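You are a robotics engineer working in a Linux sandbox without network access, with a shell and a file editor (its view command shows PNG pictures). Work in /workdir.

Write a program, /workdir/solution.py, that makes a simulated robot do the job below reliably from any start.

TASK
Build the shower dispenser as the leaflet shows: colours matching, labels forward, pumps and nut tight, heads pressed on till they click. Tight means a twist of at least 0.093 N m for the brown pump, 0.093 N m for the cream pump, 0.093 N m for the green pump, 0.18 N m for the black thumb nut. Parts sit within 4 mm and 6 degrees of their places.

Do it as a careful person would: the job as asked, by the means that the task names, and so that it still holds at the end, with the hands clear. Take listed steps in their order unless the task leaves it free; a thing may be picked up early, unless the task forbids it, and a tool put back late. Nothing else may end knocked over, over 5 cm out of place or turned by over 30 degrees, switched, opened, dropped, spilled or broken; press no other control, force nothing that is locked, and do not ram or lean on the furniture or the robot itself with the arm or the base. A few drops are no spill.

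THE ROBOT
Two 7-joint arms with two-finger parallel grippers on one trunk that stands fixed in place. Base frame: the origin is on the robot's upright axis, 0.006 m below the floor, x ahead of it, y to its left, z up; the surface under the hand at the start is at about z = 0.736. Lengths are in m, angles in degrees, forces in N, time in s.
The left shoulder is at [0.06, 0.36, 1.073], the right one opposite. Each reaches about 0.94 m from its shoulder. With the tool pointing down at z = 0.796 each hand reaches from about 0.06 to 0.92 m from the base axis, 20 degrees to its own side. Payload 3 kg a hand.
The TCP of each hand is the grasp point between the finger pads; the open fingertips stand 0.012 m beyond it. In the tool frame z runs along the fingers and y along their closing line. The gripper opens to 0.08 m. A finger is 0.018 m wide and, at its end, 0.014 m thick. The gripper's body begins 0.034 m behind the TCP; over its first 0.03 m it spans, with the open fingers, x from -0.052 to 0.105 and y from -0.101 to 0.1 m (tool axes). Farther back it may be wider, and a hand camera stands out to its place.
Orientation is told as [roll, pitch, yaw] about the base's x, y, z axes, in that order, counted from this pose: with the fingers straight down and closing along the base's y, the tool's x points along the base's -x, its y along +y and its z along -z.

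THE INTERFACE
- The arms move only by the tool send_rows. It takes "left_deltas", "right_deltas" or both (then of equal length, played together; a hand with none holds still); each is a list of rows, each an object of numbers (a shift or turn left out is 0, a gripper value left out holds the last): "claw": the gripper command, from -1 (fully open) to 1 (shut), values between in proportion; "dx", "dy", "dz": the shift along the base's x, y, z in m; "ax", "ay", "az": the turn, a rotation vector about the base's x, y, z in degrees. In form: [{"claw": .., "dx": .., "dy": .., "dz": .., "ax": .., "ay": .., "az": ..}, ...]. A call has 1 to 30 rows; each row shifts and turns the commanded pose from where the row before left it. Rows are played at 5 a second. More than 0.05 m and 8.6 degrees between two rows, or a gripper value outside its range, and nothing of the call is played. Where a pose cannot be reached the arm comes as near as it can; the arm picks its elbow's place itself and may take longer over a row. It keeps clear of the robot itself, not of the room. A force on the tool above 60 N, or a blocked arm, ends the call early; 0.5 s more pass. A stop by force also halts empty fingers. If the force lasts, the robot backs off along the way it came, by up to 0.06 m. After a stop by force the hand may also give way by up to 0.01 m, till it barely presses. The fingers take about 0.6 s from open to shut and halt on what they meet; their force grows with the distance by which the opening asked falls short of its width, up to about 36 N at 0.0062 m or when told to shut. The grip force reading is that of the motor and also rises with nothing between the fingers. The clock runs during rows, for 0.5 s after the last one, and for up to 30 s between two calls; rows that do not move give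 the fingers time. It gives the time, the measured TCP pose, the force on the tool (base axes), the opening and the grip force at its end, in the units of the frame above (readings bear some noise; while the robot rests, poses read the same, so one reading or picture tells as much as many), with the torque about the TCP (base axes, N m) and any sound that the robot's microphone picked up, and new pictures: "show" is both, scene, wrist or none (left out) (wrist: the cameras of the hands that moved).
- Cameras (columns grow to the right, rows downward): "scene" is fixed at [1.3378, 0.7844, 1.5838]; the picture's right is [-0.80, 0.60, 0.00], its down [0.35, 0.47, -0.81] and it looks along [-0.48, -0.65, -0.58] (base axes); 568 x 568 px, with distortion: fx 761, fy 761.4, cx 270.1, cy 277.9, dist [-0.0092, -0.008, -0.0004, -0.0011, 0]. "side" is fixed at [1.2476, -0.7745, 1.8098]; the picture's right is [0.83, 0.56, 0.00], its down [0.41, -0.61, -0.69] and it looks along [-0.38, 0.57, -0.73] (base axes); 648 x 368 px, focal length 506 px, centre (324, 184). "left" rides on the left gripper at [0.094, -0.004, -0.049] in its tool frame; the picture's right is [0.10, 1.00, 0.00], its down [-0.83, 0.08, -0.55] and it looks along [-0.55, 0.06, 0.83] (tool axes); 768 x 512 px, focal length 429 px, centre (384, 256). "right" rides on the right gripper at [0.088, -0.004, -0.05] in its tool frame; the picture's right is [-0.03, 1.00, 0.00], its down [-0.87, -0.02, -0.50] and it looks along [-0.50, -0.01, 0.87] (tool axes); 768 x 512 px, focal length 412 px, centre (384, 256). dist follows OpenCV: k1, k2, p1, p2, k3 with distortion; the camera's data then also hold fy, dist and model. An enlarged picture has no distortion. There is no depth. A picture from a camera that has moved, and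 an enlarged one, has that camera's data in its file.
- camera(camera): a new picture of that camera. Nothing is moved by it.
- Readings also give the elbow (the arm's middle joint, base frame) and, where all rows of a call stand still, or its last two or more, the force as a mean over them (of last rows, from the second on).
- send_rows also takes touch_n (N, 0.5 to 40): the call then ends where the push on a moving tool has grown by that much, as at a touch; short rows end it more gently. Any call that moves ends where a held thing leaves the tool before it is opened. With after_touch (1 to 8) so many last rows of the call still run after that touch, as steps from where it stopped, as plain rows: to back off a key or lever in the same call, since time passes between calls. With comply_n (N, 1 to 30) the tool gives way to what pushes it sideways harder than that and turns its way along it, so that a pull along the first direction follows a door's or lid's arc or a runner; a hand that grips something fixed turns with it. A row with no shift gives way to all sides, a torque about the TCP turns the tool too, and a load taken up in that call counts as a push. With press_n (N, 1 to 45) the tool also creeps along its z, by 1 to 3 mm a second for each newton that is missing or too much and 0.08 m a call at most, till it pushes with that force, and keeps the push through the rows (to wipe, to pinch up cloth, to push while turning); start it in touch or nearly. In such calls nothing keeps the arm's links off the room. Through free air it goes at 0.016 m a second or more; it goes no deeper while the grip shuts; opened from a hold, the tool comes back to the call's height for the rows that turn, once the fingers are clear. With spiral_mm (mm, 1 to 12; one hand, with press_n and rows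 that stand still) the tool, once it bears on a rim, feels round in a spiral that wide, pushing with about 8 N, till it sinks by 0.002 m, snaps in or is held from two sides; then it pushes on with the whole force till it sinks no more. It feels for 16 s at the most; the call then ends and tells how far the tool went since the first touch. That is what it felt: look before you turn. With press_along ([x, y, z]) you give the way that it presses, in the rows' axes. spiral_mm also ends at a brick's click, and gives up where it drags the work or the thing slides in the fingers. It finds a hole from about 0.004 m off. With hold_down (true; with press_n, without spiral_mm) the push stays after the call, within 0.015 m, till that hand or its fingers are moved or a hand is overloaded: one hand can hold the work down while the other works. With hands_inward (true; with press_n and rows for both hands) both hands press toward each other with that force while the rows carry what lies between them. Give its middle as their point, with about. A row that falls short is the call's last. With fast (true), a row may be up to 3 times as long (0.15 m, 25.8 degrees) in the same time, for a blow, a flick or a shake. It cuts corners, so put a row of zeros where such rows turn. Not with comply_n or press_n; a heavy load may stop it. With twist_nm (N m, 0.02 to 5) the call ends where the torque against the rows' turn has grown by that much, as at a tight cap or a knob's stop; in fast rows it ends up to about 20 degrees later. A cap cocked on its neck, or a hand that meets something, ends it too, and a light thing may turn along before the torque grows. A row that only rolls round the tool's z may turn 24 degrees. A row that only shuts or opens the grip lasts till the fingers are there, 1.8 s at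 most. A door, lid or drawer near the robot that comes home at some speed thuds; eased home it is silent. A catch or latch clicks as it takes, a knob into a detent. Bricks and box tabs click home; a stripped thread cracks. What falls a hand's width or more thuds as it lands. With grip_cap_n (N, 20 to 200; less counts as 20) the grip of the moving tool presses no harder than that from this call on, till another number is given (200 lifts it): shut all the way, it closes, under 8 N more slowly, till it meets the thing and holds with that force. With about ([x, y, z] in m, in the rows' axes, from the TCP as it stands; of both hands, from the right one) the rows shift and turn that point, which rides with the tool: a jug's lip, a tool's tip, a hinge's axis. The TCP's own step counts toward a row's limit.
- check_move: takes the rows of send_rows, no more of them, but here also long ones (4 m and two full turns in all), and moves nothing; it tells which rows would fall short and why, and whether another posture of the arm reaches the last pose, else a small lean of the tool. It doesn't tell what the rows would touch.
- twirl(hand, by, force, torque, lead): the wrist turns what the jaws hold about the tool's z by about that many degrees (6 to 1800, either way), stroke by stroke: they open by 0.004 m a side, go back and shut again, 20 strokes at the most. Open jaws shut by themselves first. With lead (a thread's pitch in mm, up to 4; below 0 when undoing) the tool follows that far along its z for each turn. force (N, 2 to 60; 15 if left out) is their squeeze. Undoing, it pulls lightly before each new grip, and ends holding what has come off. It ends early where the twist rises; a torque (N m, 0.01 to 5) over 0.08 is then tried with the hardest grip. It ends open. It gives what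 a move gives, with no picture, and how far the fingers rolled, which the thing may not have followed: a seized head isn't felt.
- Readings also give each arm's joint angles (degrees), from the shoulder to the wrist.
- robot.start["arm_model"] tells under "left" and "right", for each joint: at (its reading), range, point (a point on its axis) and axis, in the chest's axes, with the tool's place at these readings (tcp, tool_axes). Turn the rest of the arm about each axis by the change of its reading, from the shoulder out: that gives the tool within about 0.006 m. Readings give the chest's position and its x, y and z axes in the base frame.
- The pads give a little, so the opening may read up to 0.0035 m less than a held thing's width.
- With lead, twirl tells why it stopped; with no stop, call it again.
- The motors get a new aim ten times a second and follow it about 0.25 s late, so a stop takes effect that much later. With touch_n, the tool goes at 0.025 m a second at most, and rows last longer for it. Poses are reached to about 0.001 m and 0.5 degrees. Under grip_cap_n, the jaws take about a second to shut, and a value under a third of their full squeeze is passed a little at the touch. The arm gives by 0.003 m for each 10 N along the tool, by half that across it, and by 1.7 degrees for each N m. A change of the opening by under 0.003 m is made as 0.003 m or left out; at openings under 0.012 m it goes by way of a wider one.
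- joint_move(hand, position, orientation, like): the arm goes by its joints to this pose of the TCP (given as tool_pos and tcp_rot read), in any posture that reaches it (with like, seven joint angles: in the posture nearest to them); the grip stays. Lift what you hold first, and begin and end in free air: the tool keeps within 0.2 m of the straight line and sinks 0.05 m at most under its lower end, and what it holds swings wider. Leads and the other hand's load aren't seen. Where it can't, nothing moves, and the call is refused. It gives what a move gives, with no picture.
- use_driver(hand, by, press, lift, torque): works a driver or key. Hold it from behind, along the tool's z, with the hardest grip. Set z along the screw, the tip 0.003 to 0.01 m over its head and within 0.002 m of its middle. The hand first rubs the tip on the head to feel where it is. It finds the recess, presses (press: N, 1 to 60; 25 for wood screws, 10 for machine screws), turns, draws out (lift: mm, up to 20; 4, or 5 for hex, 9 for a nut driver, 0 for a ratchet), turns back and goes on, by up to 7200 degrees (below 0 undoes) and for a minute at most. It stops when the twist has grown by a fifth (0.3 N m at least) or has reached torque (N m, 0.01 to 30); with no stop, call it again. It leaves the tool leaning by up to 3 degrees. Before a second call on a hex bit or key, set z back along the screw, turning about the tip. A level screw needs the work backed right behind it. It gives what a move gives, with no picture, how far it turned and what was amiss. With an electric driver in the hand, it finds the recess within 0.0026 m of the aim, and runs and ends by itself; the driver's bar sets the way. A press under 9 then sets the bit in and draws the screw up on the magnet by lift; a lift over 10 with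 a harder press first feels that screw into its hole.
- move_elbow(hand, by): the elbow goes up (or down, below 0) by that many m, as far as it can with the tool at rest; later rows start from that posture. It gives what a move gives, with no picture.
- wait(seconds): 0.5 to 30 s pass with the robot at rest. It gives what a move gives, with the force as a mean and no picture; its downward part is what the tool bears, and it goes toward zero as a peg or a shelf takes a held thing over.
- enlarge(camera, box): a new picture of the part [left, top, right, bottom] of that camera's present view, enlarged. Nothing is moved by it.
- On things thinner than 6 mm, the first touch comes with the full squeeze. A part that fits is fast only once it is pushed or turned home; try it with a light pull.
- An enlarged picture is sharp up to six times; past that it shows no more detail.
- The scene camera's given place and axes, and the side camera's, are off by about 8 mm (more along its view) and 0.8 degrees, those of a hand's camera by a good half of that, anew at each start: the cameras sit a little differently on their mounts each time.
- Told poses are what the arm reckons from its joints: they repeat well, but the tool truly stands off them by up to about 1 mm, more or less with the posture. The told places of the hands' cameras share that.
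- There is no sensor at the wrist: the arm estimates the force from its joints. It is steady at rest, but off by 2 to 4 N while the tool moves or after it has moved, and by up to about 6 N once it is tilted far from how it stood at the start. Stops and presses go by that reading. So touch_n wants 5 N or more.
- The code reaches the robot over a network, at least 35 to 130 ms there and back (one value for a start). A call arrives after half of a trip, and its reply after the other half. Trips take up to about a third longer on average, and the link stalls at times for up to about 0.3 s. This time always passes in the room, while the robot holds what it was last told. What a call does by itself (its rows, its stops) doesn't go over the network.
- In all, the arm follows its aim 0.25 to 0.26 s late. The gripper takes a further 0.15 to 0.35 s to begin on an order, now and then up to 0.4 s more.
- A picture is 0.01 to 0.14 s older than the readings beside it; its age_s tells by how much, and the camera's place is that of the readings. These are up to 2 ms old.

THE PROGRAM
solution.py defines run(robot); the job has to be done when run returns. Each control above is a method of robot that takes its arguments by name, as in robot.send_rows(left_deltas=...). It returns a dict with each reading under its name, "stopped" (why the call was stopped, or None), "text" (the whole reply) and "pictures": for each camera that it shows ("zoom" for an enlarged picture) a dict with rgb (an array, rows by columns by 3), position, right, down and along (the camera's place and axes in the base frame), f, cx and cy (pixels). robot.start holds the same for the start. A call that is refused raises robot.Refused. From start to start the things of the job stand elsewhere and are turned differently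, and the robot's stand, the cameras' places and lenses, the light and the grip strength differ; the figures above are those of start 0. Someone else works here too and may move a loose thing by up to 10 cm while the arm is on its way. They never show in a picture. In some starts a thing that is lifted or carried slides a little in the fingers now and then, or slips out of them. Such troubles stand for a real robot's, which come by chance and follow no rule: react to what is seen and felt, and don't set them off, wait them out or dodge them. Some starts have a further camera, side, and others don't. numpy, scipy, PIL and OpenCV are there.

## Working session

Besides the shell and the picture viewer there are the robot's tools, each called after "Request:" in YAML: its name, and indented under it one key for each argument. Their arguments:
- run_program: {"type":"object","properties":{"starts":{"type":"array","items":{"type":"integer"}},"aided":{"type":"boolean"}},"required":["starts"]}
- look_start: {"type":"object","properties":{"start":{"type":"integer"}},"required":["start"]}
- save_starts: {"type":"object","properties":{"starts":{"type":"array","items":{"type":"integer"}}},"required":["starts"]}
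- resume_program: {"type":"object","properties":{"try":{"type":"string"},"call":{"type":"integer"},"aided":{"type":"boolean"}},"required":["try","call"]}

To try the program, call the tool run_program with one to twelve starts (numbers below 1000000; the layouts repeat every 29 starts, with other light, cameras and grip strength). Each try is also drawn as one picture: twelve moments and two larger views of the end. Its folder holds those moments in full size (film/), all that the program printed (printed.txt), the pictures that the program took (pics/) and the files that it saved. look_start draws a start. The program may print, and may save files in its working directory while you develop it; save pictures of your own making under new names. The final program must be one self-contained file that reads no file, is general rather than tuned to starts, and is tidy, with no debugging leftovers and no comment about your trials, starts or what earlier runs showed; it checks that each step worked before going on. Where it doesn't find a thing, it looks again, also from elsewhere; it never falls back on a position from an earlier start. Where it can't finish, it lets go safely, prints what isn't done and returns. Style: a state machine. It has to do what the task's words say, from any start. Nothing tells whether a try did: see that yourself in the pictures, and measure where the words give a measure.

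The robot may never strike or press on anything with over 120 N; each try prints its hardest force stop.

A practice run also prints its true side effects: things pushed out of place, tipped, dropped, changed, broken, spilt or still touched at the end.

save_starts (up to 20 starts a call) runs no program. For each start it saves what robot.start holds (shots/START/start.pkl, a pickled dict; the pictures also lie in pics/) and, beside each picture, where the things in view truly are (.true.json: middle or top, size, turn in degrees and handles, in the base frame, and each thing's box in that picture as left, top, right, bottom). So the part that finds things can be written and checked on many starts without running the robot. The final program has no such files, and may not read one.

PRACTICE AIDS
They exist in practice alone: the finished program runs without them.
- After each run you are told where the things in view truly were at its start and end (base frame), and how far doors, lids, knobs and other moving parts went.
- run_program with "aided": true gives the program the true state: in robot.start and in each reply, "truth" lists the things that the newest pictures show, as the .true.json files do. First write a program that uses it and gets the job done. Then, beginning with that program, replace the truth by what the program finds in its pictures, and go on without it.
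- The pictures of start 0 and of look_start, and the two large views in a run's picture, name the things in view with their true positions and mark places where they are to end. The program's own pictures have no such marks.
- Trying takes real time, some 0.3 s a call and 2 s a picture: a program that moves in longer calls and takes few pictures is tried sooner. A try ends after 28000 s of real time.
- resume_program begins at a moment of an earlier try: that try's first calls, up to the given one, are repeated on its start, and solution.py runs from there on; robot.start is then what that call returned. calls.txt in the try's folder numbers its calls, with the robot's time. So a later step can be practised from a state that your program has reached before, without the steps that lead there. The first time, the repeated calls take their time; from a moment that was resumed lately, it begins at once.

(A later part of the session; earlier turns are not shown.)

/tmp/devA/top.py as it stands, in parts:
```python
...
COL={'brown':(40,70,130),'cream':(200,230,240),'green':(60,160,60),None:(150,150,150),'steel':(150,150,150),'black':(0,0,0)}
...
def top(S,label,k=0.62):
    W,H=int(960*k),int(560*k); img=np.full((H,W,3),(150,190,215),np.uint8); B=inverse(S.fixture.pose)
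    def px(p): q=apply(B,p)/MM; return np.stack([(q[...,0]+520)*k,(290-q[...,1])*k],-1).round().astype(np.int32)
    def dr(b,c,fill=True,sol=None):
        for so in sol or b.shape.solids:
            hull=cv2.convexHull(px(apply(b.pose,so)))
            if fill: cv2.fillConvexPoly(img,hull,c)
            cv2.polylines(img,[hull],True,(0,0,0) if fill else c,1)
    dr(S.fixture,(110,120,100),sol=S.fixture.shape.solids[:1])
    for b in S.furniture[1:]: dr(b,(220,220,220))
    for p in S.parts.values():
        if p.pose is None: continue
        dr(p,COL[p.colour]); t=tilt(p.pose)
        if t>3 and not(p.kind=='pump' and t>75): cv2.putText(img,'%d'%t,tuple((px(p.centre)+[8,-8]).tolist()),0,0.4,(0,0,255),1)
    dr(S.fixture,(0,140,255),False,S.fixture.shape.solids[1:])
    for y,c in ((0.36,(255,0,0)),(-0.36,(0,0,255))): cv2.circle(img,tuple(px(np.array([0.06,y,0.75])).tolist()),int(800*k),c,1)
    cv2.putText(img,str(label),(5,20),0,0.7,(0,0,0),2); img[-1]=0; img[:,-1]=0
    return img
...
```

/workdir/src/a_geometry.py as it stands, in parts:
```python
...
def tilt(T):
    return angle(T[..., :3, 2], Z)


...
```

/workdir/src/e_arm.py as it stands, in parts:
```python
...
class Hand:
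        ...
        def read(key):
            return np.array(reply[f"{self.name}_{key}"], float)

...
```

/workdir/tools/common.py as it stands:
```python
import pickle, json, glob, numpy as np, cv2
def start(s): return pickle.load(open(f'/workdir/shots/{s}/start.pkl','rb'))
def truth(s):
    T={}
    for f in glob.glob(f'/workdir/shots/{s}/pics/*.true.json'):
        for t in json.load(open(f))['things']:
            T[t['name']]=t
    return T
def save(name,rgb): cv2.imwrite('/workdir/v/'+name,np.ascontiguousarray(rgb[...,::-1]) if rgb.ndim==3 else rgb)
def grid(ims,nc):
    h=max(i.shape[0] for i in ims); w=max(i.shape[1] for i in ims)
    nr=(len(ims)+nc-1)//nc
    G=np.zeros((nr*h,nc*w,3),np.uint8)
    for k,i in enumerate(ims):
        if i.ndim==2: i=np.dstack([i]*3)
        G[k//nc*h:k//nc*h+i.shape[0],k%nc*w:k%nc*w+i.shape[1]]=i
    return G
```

```bash
cd /workdir; python tools/lg.py 028_start3 4 31 -v | cut -c1-150;  python tools/lg.py 028_start7 4 28 -v | grep -v "w: " | cut -c1-150; cd dev; export OPENBLAS_NUM_THREADS=1; python rp.py 028_start3 10 13 15
```

```text
4 PLAN bpu shove right [-17. -10. 0.] cpu 28
5 #33 r  {w: 26.0} z 0.8524 F [-1.0, -0.6, 1.5] w 25.8 g 0.2  |
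5 #37 r  {w: 26.0} z 0.7900 F [-4.0, 0.6, -0.3] w 25.8 g 0.0  |
5 APPRO bpu tilt 89.3/90 err [ 0.1 0.6 -0.6] yaw -90.5 cpu 0
6 #39 r [0.0, 0.0, -40.0] {touch_n: 7} z 0.7504 F [-1.9, 0.5, 1.9] w 25.8 g 0.1  |
6 #40 r  {w: 0.0} z 0.7501 F [-1.7, 0.4, 1.7] w 2.7 g 54.2  |
6 #41 r [-17.3, -10.0, 0.0] {touch_n: 8} z 0.7501 F [-1.2, 2.4, 0.6] w 2.7 g 54.0  |
6 #42 r  {w: 18.0} z 0.7501 F [-1.2, 2.5, 0.7] w 17.5 g 0.1  |
6 #43 r [0.0, 0.0, 40.0] {touch_n: 15} z 0.7903 F [-1.7, 0.8, -0.9] w 17.5 g 0.1  |
7 INSPE bpu tilt 85.4/86 err [-0. 0.3 -0.3] yaw -169.6
10 INSPE ghe tilt 0.0/0 err [0.7 0.4 0.9] yaw -0.5
12 PLAN ghe drag right [-17. -98. 0.]
13 #56 r  {w: 0.0} z 0.8419 F [-1.5, 0.3, -1.6] w 0.0 g 41.5  |
13 #61 r  {w: 0.0} z 0.8118 F [-1.2, 0.7, 1.4] w 0.0 g 41.6  |
13 APPRO ghe tilt 0.0/0 err [-0.6 -0.1 0.9] yaw 0.3 cpu 0
14 #63 r [-1.1, -0.6, -52.0] {touch_n: 5} z 0.7676 F [-1.5, 0.6, 3.1] w 0.0 g 41.3 STOP row 17: touch |
14 #64 r [-17.4, -98.5, 0.0] {press_n: 6, press_along: [0, 0, -1]} z 0.7481 F [-0.5, 4.5, 5.4] w 0.0 g 41.2  |
14 #65 r [0.0, 0.0, 40.0] {touch_n: 15} z 0.7843 F [-0.8, 2.3, 1.3] w 0.0 g 41.1  |
15 INSPE ghe tilt 0.0/0 err [1.1 1.1 0.9] yaw -0.2
17 INSPE ghe tilt 0.0/0 err [0.8 0.3 0.9] yaw -0.4
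20 PLAN ghe drag right [-17. -98. 0.]
21 #77 r  {w: 0.0} z 0.8116 F [-1.1, -0.6, 2.6] w 0.0 g 41.2  |
21 APPRO ghe tilt 0.0/0 err [0.8 0.3 0.9] yaw -0.4 cpu 0
22 #79 r [0.0, 0.0, -52.0] {touch_n: 5} z 0.7677 F [-1.6, -0.3, 2.4] w 0.0 g 41.4 STOP row 17: touch |
22 #80 r [-17.4, -98.5, 0.0] {press_n: 6, press_along: [0, 0, -1]} z 0.7478 F [-1.5, 3.6, 3.2] w 0.0 g 41.3  |
22 #81 r [0.0, 0.0, 40.0] {touch_n: 15} z 0.7853 F [0.2, 2.2, 0.9] w 0.0 g 41.2  |
23 INSPE ghe tilt 0.0/0 err [-0.3 0.2 0.9] yaw -0.3
25 INSPE ghe tilt 0.0/0 err [ 0.3 -0.1 0.9] yaw -0.4
28 PLAN ghe drag right [-17. -98. 0.]
29 #95 r  {w: 0.0} z 0.8112 F [-1.0, 1.3, 1.3] w 0.0 g 41.0  |
29 APPRO ghe tilt 0.0/0 err [-1. 0.1 0.9] yaw -0.4 cpu 0
30 #97 r [-1.3, 0.2, -52.0] {touch_n: 5} z 0.7676 F [-1.8, 2.5, 2.3] w 0.0 g 41.4 STOP row 17: touch |
30 #98 r [-17.4, -98.5, 0.0] {press_n: 6, press_along: [0, 0, -1]} z 0.7479 F [-1.1, 2.8, 3.4] w 0.0 g 41.2  |
30 #99 r [0.0, 0.0, 40.0] {touch_n: 15} z 0.7867 F [-0.4, 0.7, -0.2] w 0.0 g 41.8  |
31 INSPE ghe tilt 0.0/0 err [0.3 0.6 0.9] yaw -0.7
4 PLAN spl drag right [-77. -64. 0.]
5 APPRO spl tilt 0.0/0 err [-0.1 0.9 0.6] yaw -0.0 cpu 0
6 #40 r [0.0, 0.0, -52.0] {touch_n: 5} z 0.7468 F [0.3, 1.1, 0.3] w 0.0 g 46.7 STOP row 17: touch |
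6 #41 r [-76.6, -64.3, 0.0] {press_n: 8, press_along: [0, 0, -1]} z 0.7464 F [3.9, 5.3, 5.8] w 0.0 g 46.9  |
6 #42 r [0.0, 0.0, 40.0] {touch_n: 15} z 0.7814 F [-0.5, 0.3, -2.1] w 0.0 g 47.3  |
7 INSPE spl tilt 0.0/0 err [-0.2 0.6 0.6] yaw 0.5
9 INSPE spl tilt 0.0/0 err [-0.5 0.5 0.6] yaw 0.5
12 PLAN spl drag right [-64. -77. 0.]
13 APPRO spl tilt 0.0/0 err [-0.5 0.5 0.6] yaw 0.5 cpu 0
14 #56 r [0.0, 0.0, -52.0] {touch_n: 5} z 0.7468 F [-0.7, 0.9, 1.5] w 0.0 g 46.3 STOP row 16: touch |
14 #57 r [-64.3, -76.6, 0.0] {press_n: 8, press_along: [0, 0, -1]} z 0.7460 F [3.9, 5.5, 7.7] w 0.0 g 46.9  |
14 #58 r [0.0, 0.0, 40.0] {touch_n: 15} z 0.7813 F [-0.6, 0.2, -1.3] w 0.0 g 47.1  |
15 INSPE spl tilt 0.8/0 err [ 0.8 -3. 4.5] yaw 0.3
17 INSPE spl tilt 0.0/0 err [0.4 1. 0.6] yaw 0.3
20 INSPE che tilt 0.0/0 err [-0.3 0.7 0.2] yaw -0.0
22 PLAN che spot right lean 20 w 6.3 cost 4.6 [ -0. -27. 19.]
23 APPRO che tilt 0.0/0 err [19. 98.8 0.2] yaw -16.0 cpu 0
23 Trouble: the cream head is not where it was
26 INSPE che tilt 0.0/0 err [-0.5 0.6 0.2] yaw -0.0
28 INSPE che tilt 0.0/0 err [0. 1. 0.2] yaw 0.1
```

View /workdir/v/a.png

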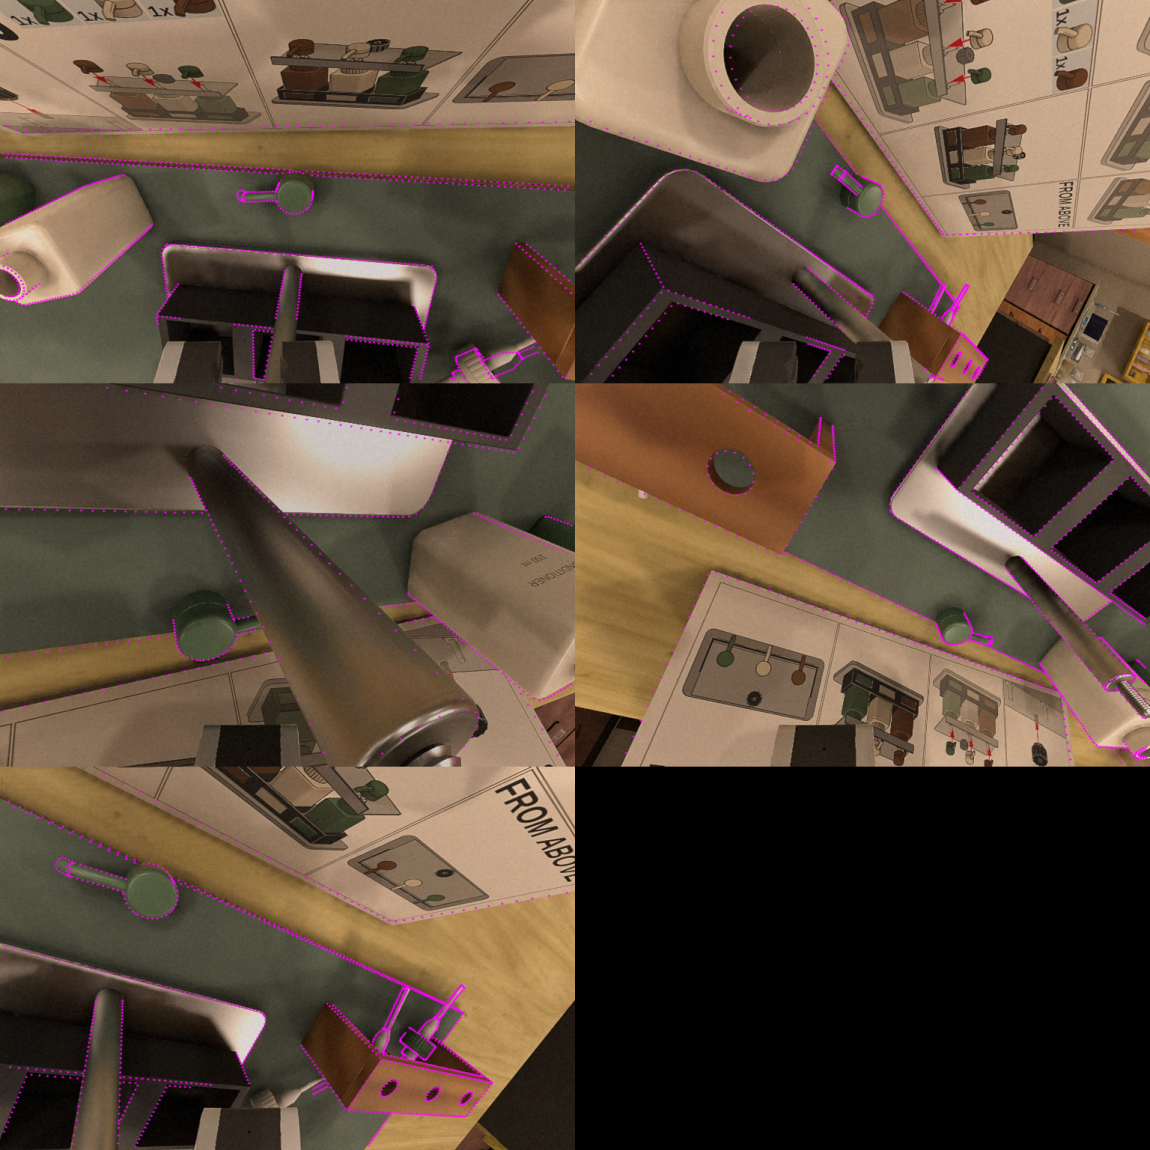

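```bash
cd /workdir/dev; export OPENBLAS_NUM_THREADS=1; python - <<'E'
import re
s=open('top.py').read()
s=s.replace("dr(p,COL[p.colour]); t=tilt(p.pose)","dr(p,COL[p.colour]); t=tilt(p.pose)\n        if p.kind=='plate': dr(p,(255,0,255),False,p.shape.solids[1:])")
open('top.py','w').write(s)
E
python top.py 4 7 10 11 14 28
```

```text
(no output)
```

View /workdir/v/a.png

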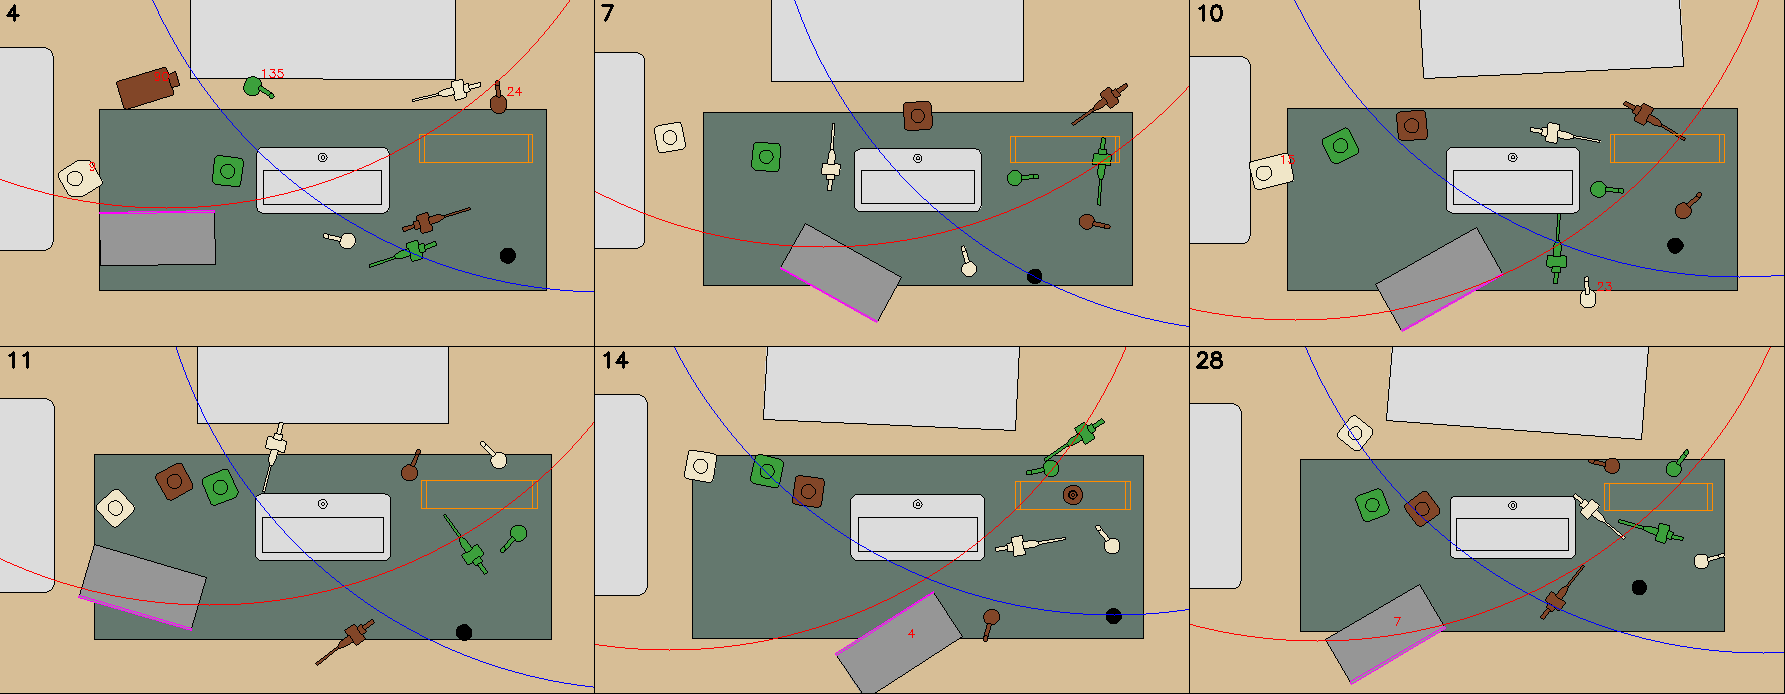

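```bash
cd /workdir; ls; wc -l src/*; cat src/e_arm.py
```

```text
LIMIT
cache
dev
pics
runs
shots
solution.py
src
src_old
start0
tools
v
      0 src/__pycache__
    277 src/a_geometry.py
    123 src/b_models.py
    408 src/c_vision.py
    349 src/d_scene.py
    405 src/e_arm.py
    428 src/f_plan.py
    484 src/g_job.py
   2474 total
from d_scene import *
# ---------------------------------------------------------------- the arms

TOOL_DOWN = np.diag([-1.0, 1.0, -1.0])
WIDEST, EMPTY = 0.08, 0.8 * MM


class Trouble(Exception):
    """A step did not work out; the state machine decides how to go on."""


def balls(radius, xs, ys, zs):
    centres = box(xs, ys, zs)
    return np.c_[centres, np.full(len(centres), radius)] * MM


# Balls (x, y, z, radius) that fill one finger, counted from its pad, and the gripper's body, in tool axes.
FINGER = np.vstack([balls(3, (-6.3, 0, 6.3), (3, 7.3, 11.7), (9.3, 3, -3)), balls(7, (-4, 4), [17.3], [-28])]
                   + [balls(4.5, (-5.5, 0, 5.5), [y], [z]) for y, z in ((12, -9), (15.5, -15), (19, -21))])
PALM = np.vstack([balls(10, (-9, 9), np.linspace(-89, 89, 15), [-44]), balls(22, [0], np.linspace(-80, 80, 11), [-60]),
                  balls(28, [0], np.linspace(-76, 76, 7), (-84, -106)), balls(9, [-44], (-9, 9), (-56, -67, -78)),
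                  balls(25, [100], [0], [-68])]
                 + [balls(11, [x], [0], [z]) for x, z in ((38, -92), (53, -86), (68, -80))])
WRIST = np.vstack([balls(47, [0], [0], (-145, -170, -195, -220)), balls(25, (-15, 15), (-78, -50, 50, 78), [-137]),
                   balls(20, (-26, 26), (-15, 15), [-128])])


def pads(width):
    return [(FINGER + [0, width / 2, 0, 0]) * [1, side, 1, 1] for side in (-1, 1)]


def tool_room(tools, widths, obstacles):
    """The gap between the gripper, at each of these poses, and the obstacles."""
    room = np.full(len(tools), Obstacles.FAR)
    groups = [(PALM, 0, 1.5 * MM), (FINGER, 1, 0), (FINGER * [1, -1, 1, 1], -1, 0), (WRIST, 0, 4 * MM)]
    for group, side, allowance in groups:
        hopeful = room > -2 * MM
        places = (tools @ shift(np.multiply.outer(widths, side * Y / 2)))[hopeful]
        room[hopeful] = np.minimum(room[hopeful], obstacles.gaps(apply(places, group[:, :3]), group[:, 3] + allowance))
    return room


class Chain:
    """The kinematics of one arm, for many postures at once."""

    def __init__(self, model, chest):
        self.at = np.radians(model["at"])
        self.low, self.high = np.radians(model["range"]).T
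        self.points, self.axes = apply(chest, model["point"]), unit(model["axis"]) @ chest[:3, :3].T
        self.tool = chest @ pose(Rotation.from_matrix(np.transpose(model["tool_axes"])).as_matrix(), model["tcp"])
        self.twists = np.zeros((7, 4, 4))
        self.twists[:, :3, :3] = np.cross(np.eye(3), self.axes[:, None])
        self.twists[:, :3, 3] = np.cross(self.points, self.axes)
        self.squares = self.twists @ self.twists
        self.rest = np.radians([0, 20, 0, 95, 0, 70, -45])
        shoulder, upper, elbow, wrist = self.points[1:5]
        forearm = self.axes[4] * np.sign(self.axes[4] @ (wrist - elbow))
        limbs = [(1, shoulder + k * (upper - shoulder), 0.08 - 0.03 * k) for k in (0, 0.25, 0.5, 0.75)]
        limbs += [(3, elbow + k * self.axes[3], 0.057) for k in (-0.06, -0.02, 0.02, 0.06)]
        limbs += [(3, wrist - k * forearm, 0.06) for k in (0.33, 0.28, 0.23)]
        limbs += [(joint, (elbow + end) / 2, 0.057)
                  for joint, end in ((2, upper + 0.25 * (shoulder - upper)), (3, wrist - 0.3 * forearm))]
        inward = -np.sign(shoulder[1]) * self.axes[5]
        limbs += [(4, wrist + k * inward, 0.052) for k in (-0.012, 0.022, 0.056, 0.09)]
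        limbs += [(4, wrist - back * forearm + k * inward, 0.045)
                  for back, k in ((0.185, 0.035), (0.15, 0.062), (0.11, 0.08), (0.06, 0.088))]
        self.limb_joints, self.limb_centres, self.limb_radii = (np.array(column) for column in zip(*limbs))

    def links(self, postures):
        change = (np.atleast_2d(postures) - self.at)[..., None, None]
        links = np.eye(4) + np.sin(change) * self.twists + (1 - np.cos(change)) * self.squares
        for joint in range(1, 7):
            links[:, joint] = links[:, joint - 1] @ links[:, joint]
        return links

    def forward(self, postures):
        return self.links(postures)[:, -1] @ self.tool

    def limbs(self, postures):
        links = self.links(postures)[:, self.limb_joints]
        return (links[..., :3, :3] @ self.limb_centres[..., None])[..., 0] + links[..., :3, 3]

    def jacobian(self, postures):
        links = self.links(postures)
        tools = links[:, -1] @ self.tool
        axes = np.einsum("njab,jb->nja", links[..., :3, :3], self.axes)
        points = np.einsum("njab,jb->nja", links[..., :3, :3], self.points) + links[..., :3, 3]
        return tools, np.concatenate([np.cross(axes, tools[:, None, :3, 3] - points), axes], 2).transpose(0, 2, 1)

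    def solve(self, goals, postures, rounds=12, liking=None):
        """Postures near the given ones (drawn towards liking) for these tool poses, and which are reached."""
        postures = np.array(np.broadcast_to(postures, (len(goals), 7)))
        for k in range(rounds):
            tools, jacobian = self.jacobian(postures)
            error = difference(tools, goals)[..., None]
            drift = np.zeros_like(postures)
            if liking is not None and k < rounds - 6:
                drift = (liking - postures) * [0, 0.2, 0.4, 0.1, 0.25, 0.1, 0]
                drift += 0.8 * (np.clip(postures, self.low + 0.4, self.high - 0.4) - postures)
            elif np.abs(error).max(initial=0) < 1e-4:
                break
            back = jacobian.transpose(0, 2, 1)
            step = drift + (back @ np.linalg.solve(jacobian @ back + 4e-4 * np.eye(6),
                                                   error - jacobian @ drift[..., None]))[..., 0]
            step *= 0.5 / np.maximum(np.abs(step).max(1, keepdims=True), 0.5)
            postures = np.clip(postures + step, self.low + 0.06, self.high - 0.06)
        return postures, norm(error[..., 0]) < 1e-3

    def postures_for(self, goals, swivel=0.0):
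        """A natural posture for each tool pose, with the elbow swung out by about swivel radians."""
        seeds = np.tile(self.rest, (len(goals), 1))
        wrists = goals[:, :3, 3] - 0.2 * goals[:, :3, 2] - self.points[0]
        seeds[:, 0] = np.radians(heading(wrists)) * self.axes[0, 2] - 0.8 * swivel
        seeds[:, 2] = swivel
        tools, jacobian = self.jacobian(seeds)
        local = np.swapaxes(tools[:, :3, :3], 1, 2) @ goals[:, :3, :3]
        roll = np.arctan2(local[:, 1, 0] - local[:, 0, 1], local[:, 0, 0] + local[:, 1, 1])
        seeds[:, 6] += roll * (jacobian[:, 3:, 6] * tools[:, :3, 2]).sum(1)
        return self.solve(goals, seeds, 22, seeds)

    def strain(self, postures):
        """How awkward postures are: 0 for easy ones, above 1 near a joint's stop or a singularity."""
        postures = np.atleast_2d(postures)
        jacobian = self.jacobian(postures)[1] * np.array([1, 1, 1, 0.4, 0.4, 0.4])[:, None]
        agility = np.sqrt(np.abs(np.linalg.eigvalsh(jacobian @ jacobian.transpose(0, 2, 1))[:, 0]))
        spare = np.minimum(postures - self.low, self.high - postures).min(1)
        stretched = np.clip((0.75 - postures[:, 3]) / 0.17, 0, None)
        return (0.025 / (agility + 1e-6)) ** 2 + (0.1 / np.maximum(spare, 1e-3)) ** 2 + stretched ** 2


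class Hand:
    """One arm with its gripper and camera."""

    def __init__(self, robot, name, scene):
        start = robot.start
        self.robot, self.name, self.scene, self.other = robot, name, scene, None
        self.chain = Chain(start["arm_model"][name], pose(np.transpose(start["chest axes"]), start["chest position"]))
        self.load = self.hold = self.grip = self.illusion = None
        self.clicked = False
        self.note(start)
        self.haven, self.mount = self.pose, Mount()
        self.lens = inverse(self.pose) @ View(start["pictures"][name]).told
        self.berth = pose(TOOL_DOWN, self.chain.points[0] * [1, 1.65, 1] + [0.33, 0, 0.12])

    # -- calls

    def note(self, reply, aim=None):
        """Takes in the readings of a call. aim is the pose that the arm is told to hold, where that is known."""
        def read(key):
            return np.array(reply[f"{self.name}_{key}"], float)

        self.pose = pose(Rotation.from_euler("xyz", read("tcp_rot"), degrees=True).as_matrix() @ TOOL_DOWN,
                         read("tool_pos"))
        self.aim = self.pose if aim is None or apart(aim, self.pose, 3 * MM, 2.5) > 1 else aim
        self.posture, self.width = np.radians(read("joint angles")), float(read("gripper_width"))
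        self.stopped = reply["stopped"] or ""
        self.clicked |= re.search("heard.*(snap|click)", reply["text"]) is not None
        if self.load:
            self.load.pose = self.pose @ self.hold
            if self.width < EMPTY or "left the tool" in self.stopped:
                part, self.load = self.load, None
                part.lose()
                raise Trouble(f"the {part.name} slipped out of the fingers")

    def rows(self, step, count, claw=None, **options):
        """Plays one step, a shift and a rotation vector, cut into so many rows."""
        row = dict(zip(("dx", "dy", "dz", "ax", "ay", "az"), (np.r_[step[:3], np.degrees(step[3:])] / count).tolist()))
        if claw is not None:
            row["claw"] = float(np.clip(claw, -1, 1))
        reply = self.robot.send_rows(**{f"{self.name}_deltas": [row] * count}, **options)
        if reply["stopped"]:
            gone = reply[f"{self.name}_tool_pos"] - self.aim[:3, 3]
            step = step * (gone @ step[:3]) / (step[:3] @ step[:3] + 1e-12)
        unsure = {"press_n", "twist_nm"} & set(options) or "measured" in (reply["stopped"] or "")
        self.note(reply, None if unsure else nudged(self.aim, step))

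    def slide(self, goal, pace=0.02, **options):
        """Goes straight to a pose, pace metres a row. Tells whether it went all the way."""
        step, count = difference(self.aim, goal), len(line(self.aim, goal, pace, 7))
        for batch in np.array_split(range(count), (count + 29) // 30):
            self.rows(step * len(batch) / count, len(batch), **options)
            if self.stopped:
                return False
        return True

    def enter(self, goal):
        """Goes gently to a pose among the things. Tells whether it got there, or very nearly."""
        return self.slide(goal, 0.005, touch_n=7) or apart(self.pose, goal, 2.5 * MM, 3) < 1

    def withdraw(self, way):
        """Goes to free air by these offsets from where the tool is. Tells whether nothing held it back."""
        stops = shift(way) @ self.aim
        self.haven = stops[-1]
        return all(self.slide(stop, touch_n=15) for stop in stops)

    def press_down(self):
        """Pushes down, first gently and then hard, till a click is heard. Tells whether it was."""
        for force in (22, 40):
            if not self.clicked and self.slide(shift(-0.045 * Z) @ self.aim, 0.004, touch_n=force):
                break
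        return self.clicked

    def twirl(self, degrees, lead):
        """Runs what is between the fingers down its thread till it gets stiff. Gives the angle that it went."""
        reply = self.robot.twirl(hand=self.name, by=float(degrees), force=20, torque=0.08, lead=lead)
        self.note(reply)
        return reply["fingers rolled"]

    def wring(self, torque, opening):
        """Grips and twists, bearing down so that the work does not turn along. Tells whether the torque was reached."""
        self.jaws(0)
        level = self.aim[:3, 3]
        self.slide(shift(-8 * MM * Z) @ self.aim, 0.002, touch_n=9)
        for _ in range(2):
            self.rows(np.r_[0, 0, 0, np.radians(-60) * Z], 30, twist_nm=torque)
            if self.stopped:
                break
        tight = "twist" in self.stopped
        self.slide(pose(self.aim[:3, :3], level))
        self.jaws(opening)
        return tight

    def jaws(self, width):
        self.rows(np.zeros(6), 2, claw=1 - 2 * width / WIDEST)

    def take(self, part, grip, hold):
        """Notes that the fingers hold a part, whose pose in tool axes is hold."""
        self.load, self.grip, self.hold, self.clicked, self.illusion = part, grip, hold, False, None

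    def sighted(self, eye):
        """Takes in the load's pose as one picture gave it. One picture tells distance poorly, but errs the same way
        each time: the first after a grip mostly shows that error, and later ones how the load has slid."""
        hold = inverse(self.pose) @ self.load.pose
        slip = (hold @ inverse(self.hold))[:3, 3]
        sight = unit(slip - apply(inverse(self.pose), eye))
        spread, error, doubt = ((0.6, 0.6, 1.4), 0, 3) if self.illusion is None else ((1, 1, 1), self.illusion, 1)
        weighted = sight / np.square(spread)
        self.illusion = (weighted @ slip + error / doubt ** 2) / (weighted @ sight + 1 / doubt ** 2)
        self.hold = shift(-self.illusion * sight) @ hold

    def let_go(self, width):
        self.load = None
        self.jaws(width)

    def swing_to(self, posture, goal=None):
        goal = self.chain.forward(posture)[0] if goal is None else goal
        with warnings.catch_warnings(action="ignore"):
            angles = Rotation.from_matrix(goal[:3, :3] @ TOOL_DOWN).as_euler("xyz", degrees=True)
        self.haven = None
        self.note(self.robot.joint_move(hand=self.name, position=goal[:3, 3].tolist(), orientation=angles.tolist(),
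                                        like=np.degrees(posture).tolist()), goal)
        if self.stopped:
            raise Trouble(f"the {self.name} arm was stopped: {self.stopped}")
        self.haven = self.aim

    def picture(self):
        picture = self.robot.camera(camera=self.name)["pictures"][self.name]
        return self.scene.balance(View(picture, self.mount, self.pose, self.width))

    # -- room

    def bulk(self, postures):
        """Balls that fill the whole arm at these postures: their centres and radii."""
        tool = np.vstack([WRIST[:4], balls(50, [0], (-65, 0, 65), [-80]), balls(35, [90], [0], [-72]),
                          balls(35, [0], (-35, 35), [-15])])
        centres = np.concatenate([self.chain.limbs(postures), apply(self.chain.forward(postures), tool[:, :3])], 1)
        return centres, np.r_[self.chain.limb_radii, tool[:, 3]]

    def limb_room(self, postures, obstacles):
        return obstacles.gaps(self.chain.limbs(postures)[:, 2:], self.chain.limb_radii[2:] + 3 * MM)

    def room(self, postures, obstacles):
        """The gap that the arm and its load leave to the obstacles and to the other arm."""
        tools = self.chain.forward(postures)
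        room = np.minimum(tool_room(tools, self.width, obstacles), self.limb_room(postures, obstacles))
        if self.load:
            room = np.minimum(room, obstacles.gaps(apply(tools @ self.hold, self.load.shape.rough_skin), 0.0))
        (mine, radii), (theirs, others) = self.bulk(postures), self.other.bulk(self.other.posture)
        between = norm(mine[:, :, None] - theirs[0]) - radii[:, None] - others
        return np.minimum(room, between.min((1, 2)) - 0.1)

    def near(self, tools):
        """Which tool poses put the wrist within the arm's length, and not in front of the other shoulder."""
        wrists = tools[:, :3, 3] - 0.207 * tools[:, :3, 2]
        return (norm(wrists - self.chain.points[0]) < 0.81) & (norm(wrists - self.other.chain.points[0]) > 0.38)

    def reach(self, tools, obstacles):
        """For each tool pose, a posture whose limbs are clear, and its cost: infinite where there is none."""
        postures, costs = np.tile(self.chain.rest, (len(tools), 1)), np.full(len(tools), np.inf)
        hopeful = self.near(tools)
        cramped = np.zeros(len(tools), bool)
        for swivel in (0.0, -0.9, 0.9, -0.45, 0.45, -1.6, 1.6):
            todo = np.flatnonzero((hopeful if abs(swivel) in (0, 0.9) else cramped) & (costs > 0.7))
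            if len(todo):
                found, reached = self.chain.postures_for(tools[todo], swivel)
                strain, room = self.chain.strain(found), self.limb_room(found, obstacles)
                cost = strain + 0.1 * abs(swivel) + 0.05 * found[:, 4] ** 2 + 2.5 * (1 - room / Obstacles.FAR) ** 2
                cramped[todo] |= reached & (room < Obstacles.FAR)
                better = reached & (strain < 1.2) & (room > 3 * MM) & (cost < costs[todo])
                postures[todo[better]], costs[todo[better]] = found[better], cost[better]
        return postures, costs

    def reach_along(self, tools, ways, obstacles):
        """Like reach(), where the arm must also go each of these ways. Gives the postures at the first way's end."""
        postures, costs = self.reach(tools, obstacles)
        able, ends = np.flatnonzero(np.isfinite(costs)), postures.copy()
        for way in ways[::-1] if len(able) else ():
            moved = postures[able]
            for offset in along(np.broadcast_to(way, (len(tools),) + way.shape[-2:])[able], 0.04)[1:]:
                moved, reached = self.chain.solve(shift(offset) @ tools[able], moved)
                easy = reached & (self.chain.strain(moved) < 1.5) & (self.limb_room(moved, obstacles) > 3 * MM)
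                costs[able[~easy]] = np.inf
            ends[able] = moved
        return ends, costs

    # -- travel

    def route(self, target, obstacles, margin):
        """Postures to swing through, in turn, to reach the target posture with this margin to spare; or None."""
        ends = np.array([self.posture, target])
        end_room, tools = self.room(ends, obstacles), self.chain.forward(ends)
        end_room = np.minimum(end_room - np.clip(0.3 * end_room, 0.7 * MM, 2 * MM), 0.6 * margin)

        def clear(a, b):
            way = np.linspace(a, b, int(np.abs(b - a) @ [0.8, 0.8, 0.7, 0.6, 0.3, 0.3, 0.15] / 0.005) + 2)
            from_ends = np.abs(way[:, None] - ends).max(2)
            needed = np.minimum((end_room + 2 * margin * from_ends).min(1), margin)
            batches = [slice(k, None, 20) for k in (10, 0, 5, 15)] + [needed < 0.015]
            return all((self.room(way[k], obstacles) >= needed[k]).all() for k in batches if len(way[k]))

        if clear(*ends):
            return [target]
        for height in tools[:, 2, 3].max() + np.array([0.0, 0.05, 0.12, 0.2, 0.3]):
            raised = tools.copy()
            raised[:, 2, 3] = height
            first, second = self.chain.solve(raised, ends)[0]
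            for stops in ([first], [second], [first, second]):
                if all(clear(a, b) for a, b in zip([ends[0]] + stops, stops + [target])):
                    return stops + [target]
        trees = [[(ends[0], [])], [(ends[1], [])]]
        for attempt in range(240):
            grown, waiting = trees[attempt % 2], trees[1 - attempt % 2]
            stop = ends[0] + self.scene.random.random(7) * (ends[1] - ends[0]) + self.scene.random.normal(size=7) * 0.3
            stop[1] -= 0.4 * self.scene.random.random()
            stop = np.clip(stop, self.chain.low + 0.2, self.chain.high - 0.2)
            parent, trail = min(grown, key=lambda node: norm(node[0] - stop))
            if stop[3] > 0.6 and clear(parent, stop):
                grown.append((stop, trail + [stop]))
                partner, rest = min(waiting, key=lambda node: norm(node[0] - stop))
                if clear(stop, partner):
                    stops = trail + [stop] + rest[::-1]
                    return (stops[::-1] if attempt % 2 else stops) + [target]
        return None

    def swing(self, start, end, goal=None):
        """Goes from one posture to another, in legs that are short and nearly straight."""
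        path = self.chain.forward(np.linspace(start, end, 9))[:, :3, 3]
        bulge, change = path - np.linspace(path[0], path[-1], 9), np.abs(end - start)
        if (change < [0.8, 0.8, 0.8, 0.8, 1.0, 1.0, 2.5]).all() and norm(bulge).max() < 0.1 and bulge[:, 2].min() > -0.03:
            try:
                return self.swing_to(end, goal)
            except self.robot.Refused:
                if change.max() < 0.2:
                    raise
        self.swing(start, (start + end) / 2)
        return self.swing((start + end) / 2, end, goal)

    def travel(self, target, goal=None):
        """Takes the arm through free air to a posture, whose tool pose is goal."""
        if goal is not self.berth and not self.other.load:
            self.other.park()
        obstacles = self.scene.obstacles(without=[self.load])
        stops = next(filter(None, (self.route(target, obstacles, margin) for margin in (0.022, 0.016, 0.01, 0.006))), None)
        if not stops:
            raise Trouble(f"the {self.name} arm finds no clear way")
        for start, end in itertools.pairwise([self.posture] + stops):
            self.swing(start, end, goal if end is target else None)

    def choose(self, tools, costs, margin=0.015):
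        """The best of these tool poses to go to: its whole cost, its posture and the pose; or None."""
        obstacles = self.scene.obstacles(without=[self.load])
        keep = np.flatnonzero(np.isfinite(costs) & self.near(tools))
        keep = keep[np.argsort(costs[keep])[:400]]
        keep = keep[tool_room(tools[keep], self.width, obstacles) > margin]
        postures, strain = self.reach(tools[keep], obstacles)
        total = costs[keep] + strain + 0.12 * np.abs(postures - self.posture).max(1, initial=0)
        if not np.isfinite(total).any():
            return None
        return total.min(), postures[total.argmin()], tools[keep[total.argmin()]]

    def aims(self, eyes, target):
        """Tool poses that point the camera from each eye at the target, rolled in twelve ways, and their costs."""
        cameras = frame(target - np.atleast_2d(eyes), [0.6, 0.79, 0.1], eyes)[:, None] @ turn(Z, np.arange(0, 360, 30))
        tools = cameras @ inverse(self.lens @ self.mount.pose)
        lean = angle(tools[..., :3, 2], -Z)
        return tools, np.where(lean < 75, (lean / 70) ** 2, np.inf)

    @property
    def parked(self):
        return norm(self.pose[:3, 3] - self.berth[:3, 3]) < 0.02

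    def park(self):
        """Takes the arm up and to its own side, out of the other's way."""
        if not self.parked:
            self.travel(self.chain.postures_for(self.berth[None])[0][0], self.berth)wc: src/__pycache__: Is a directory
```

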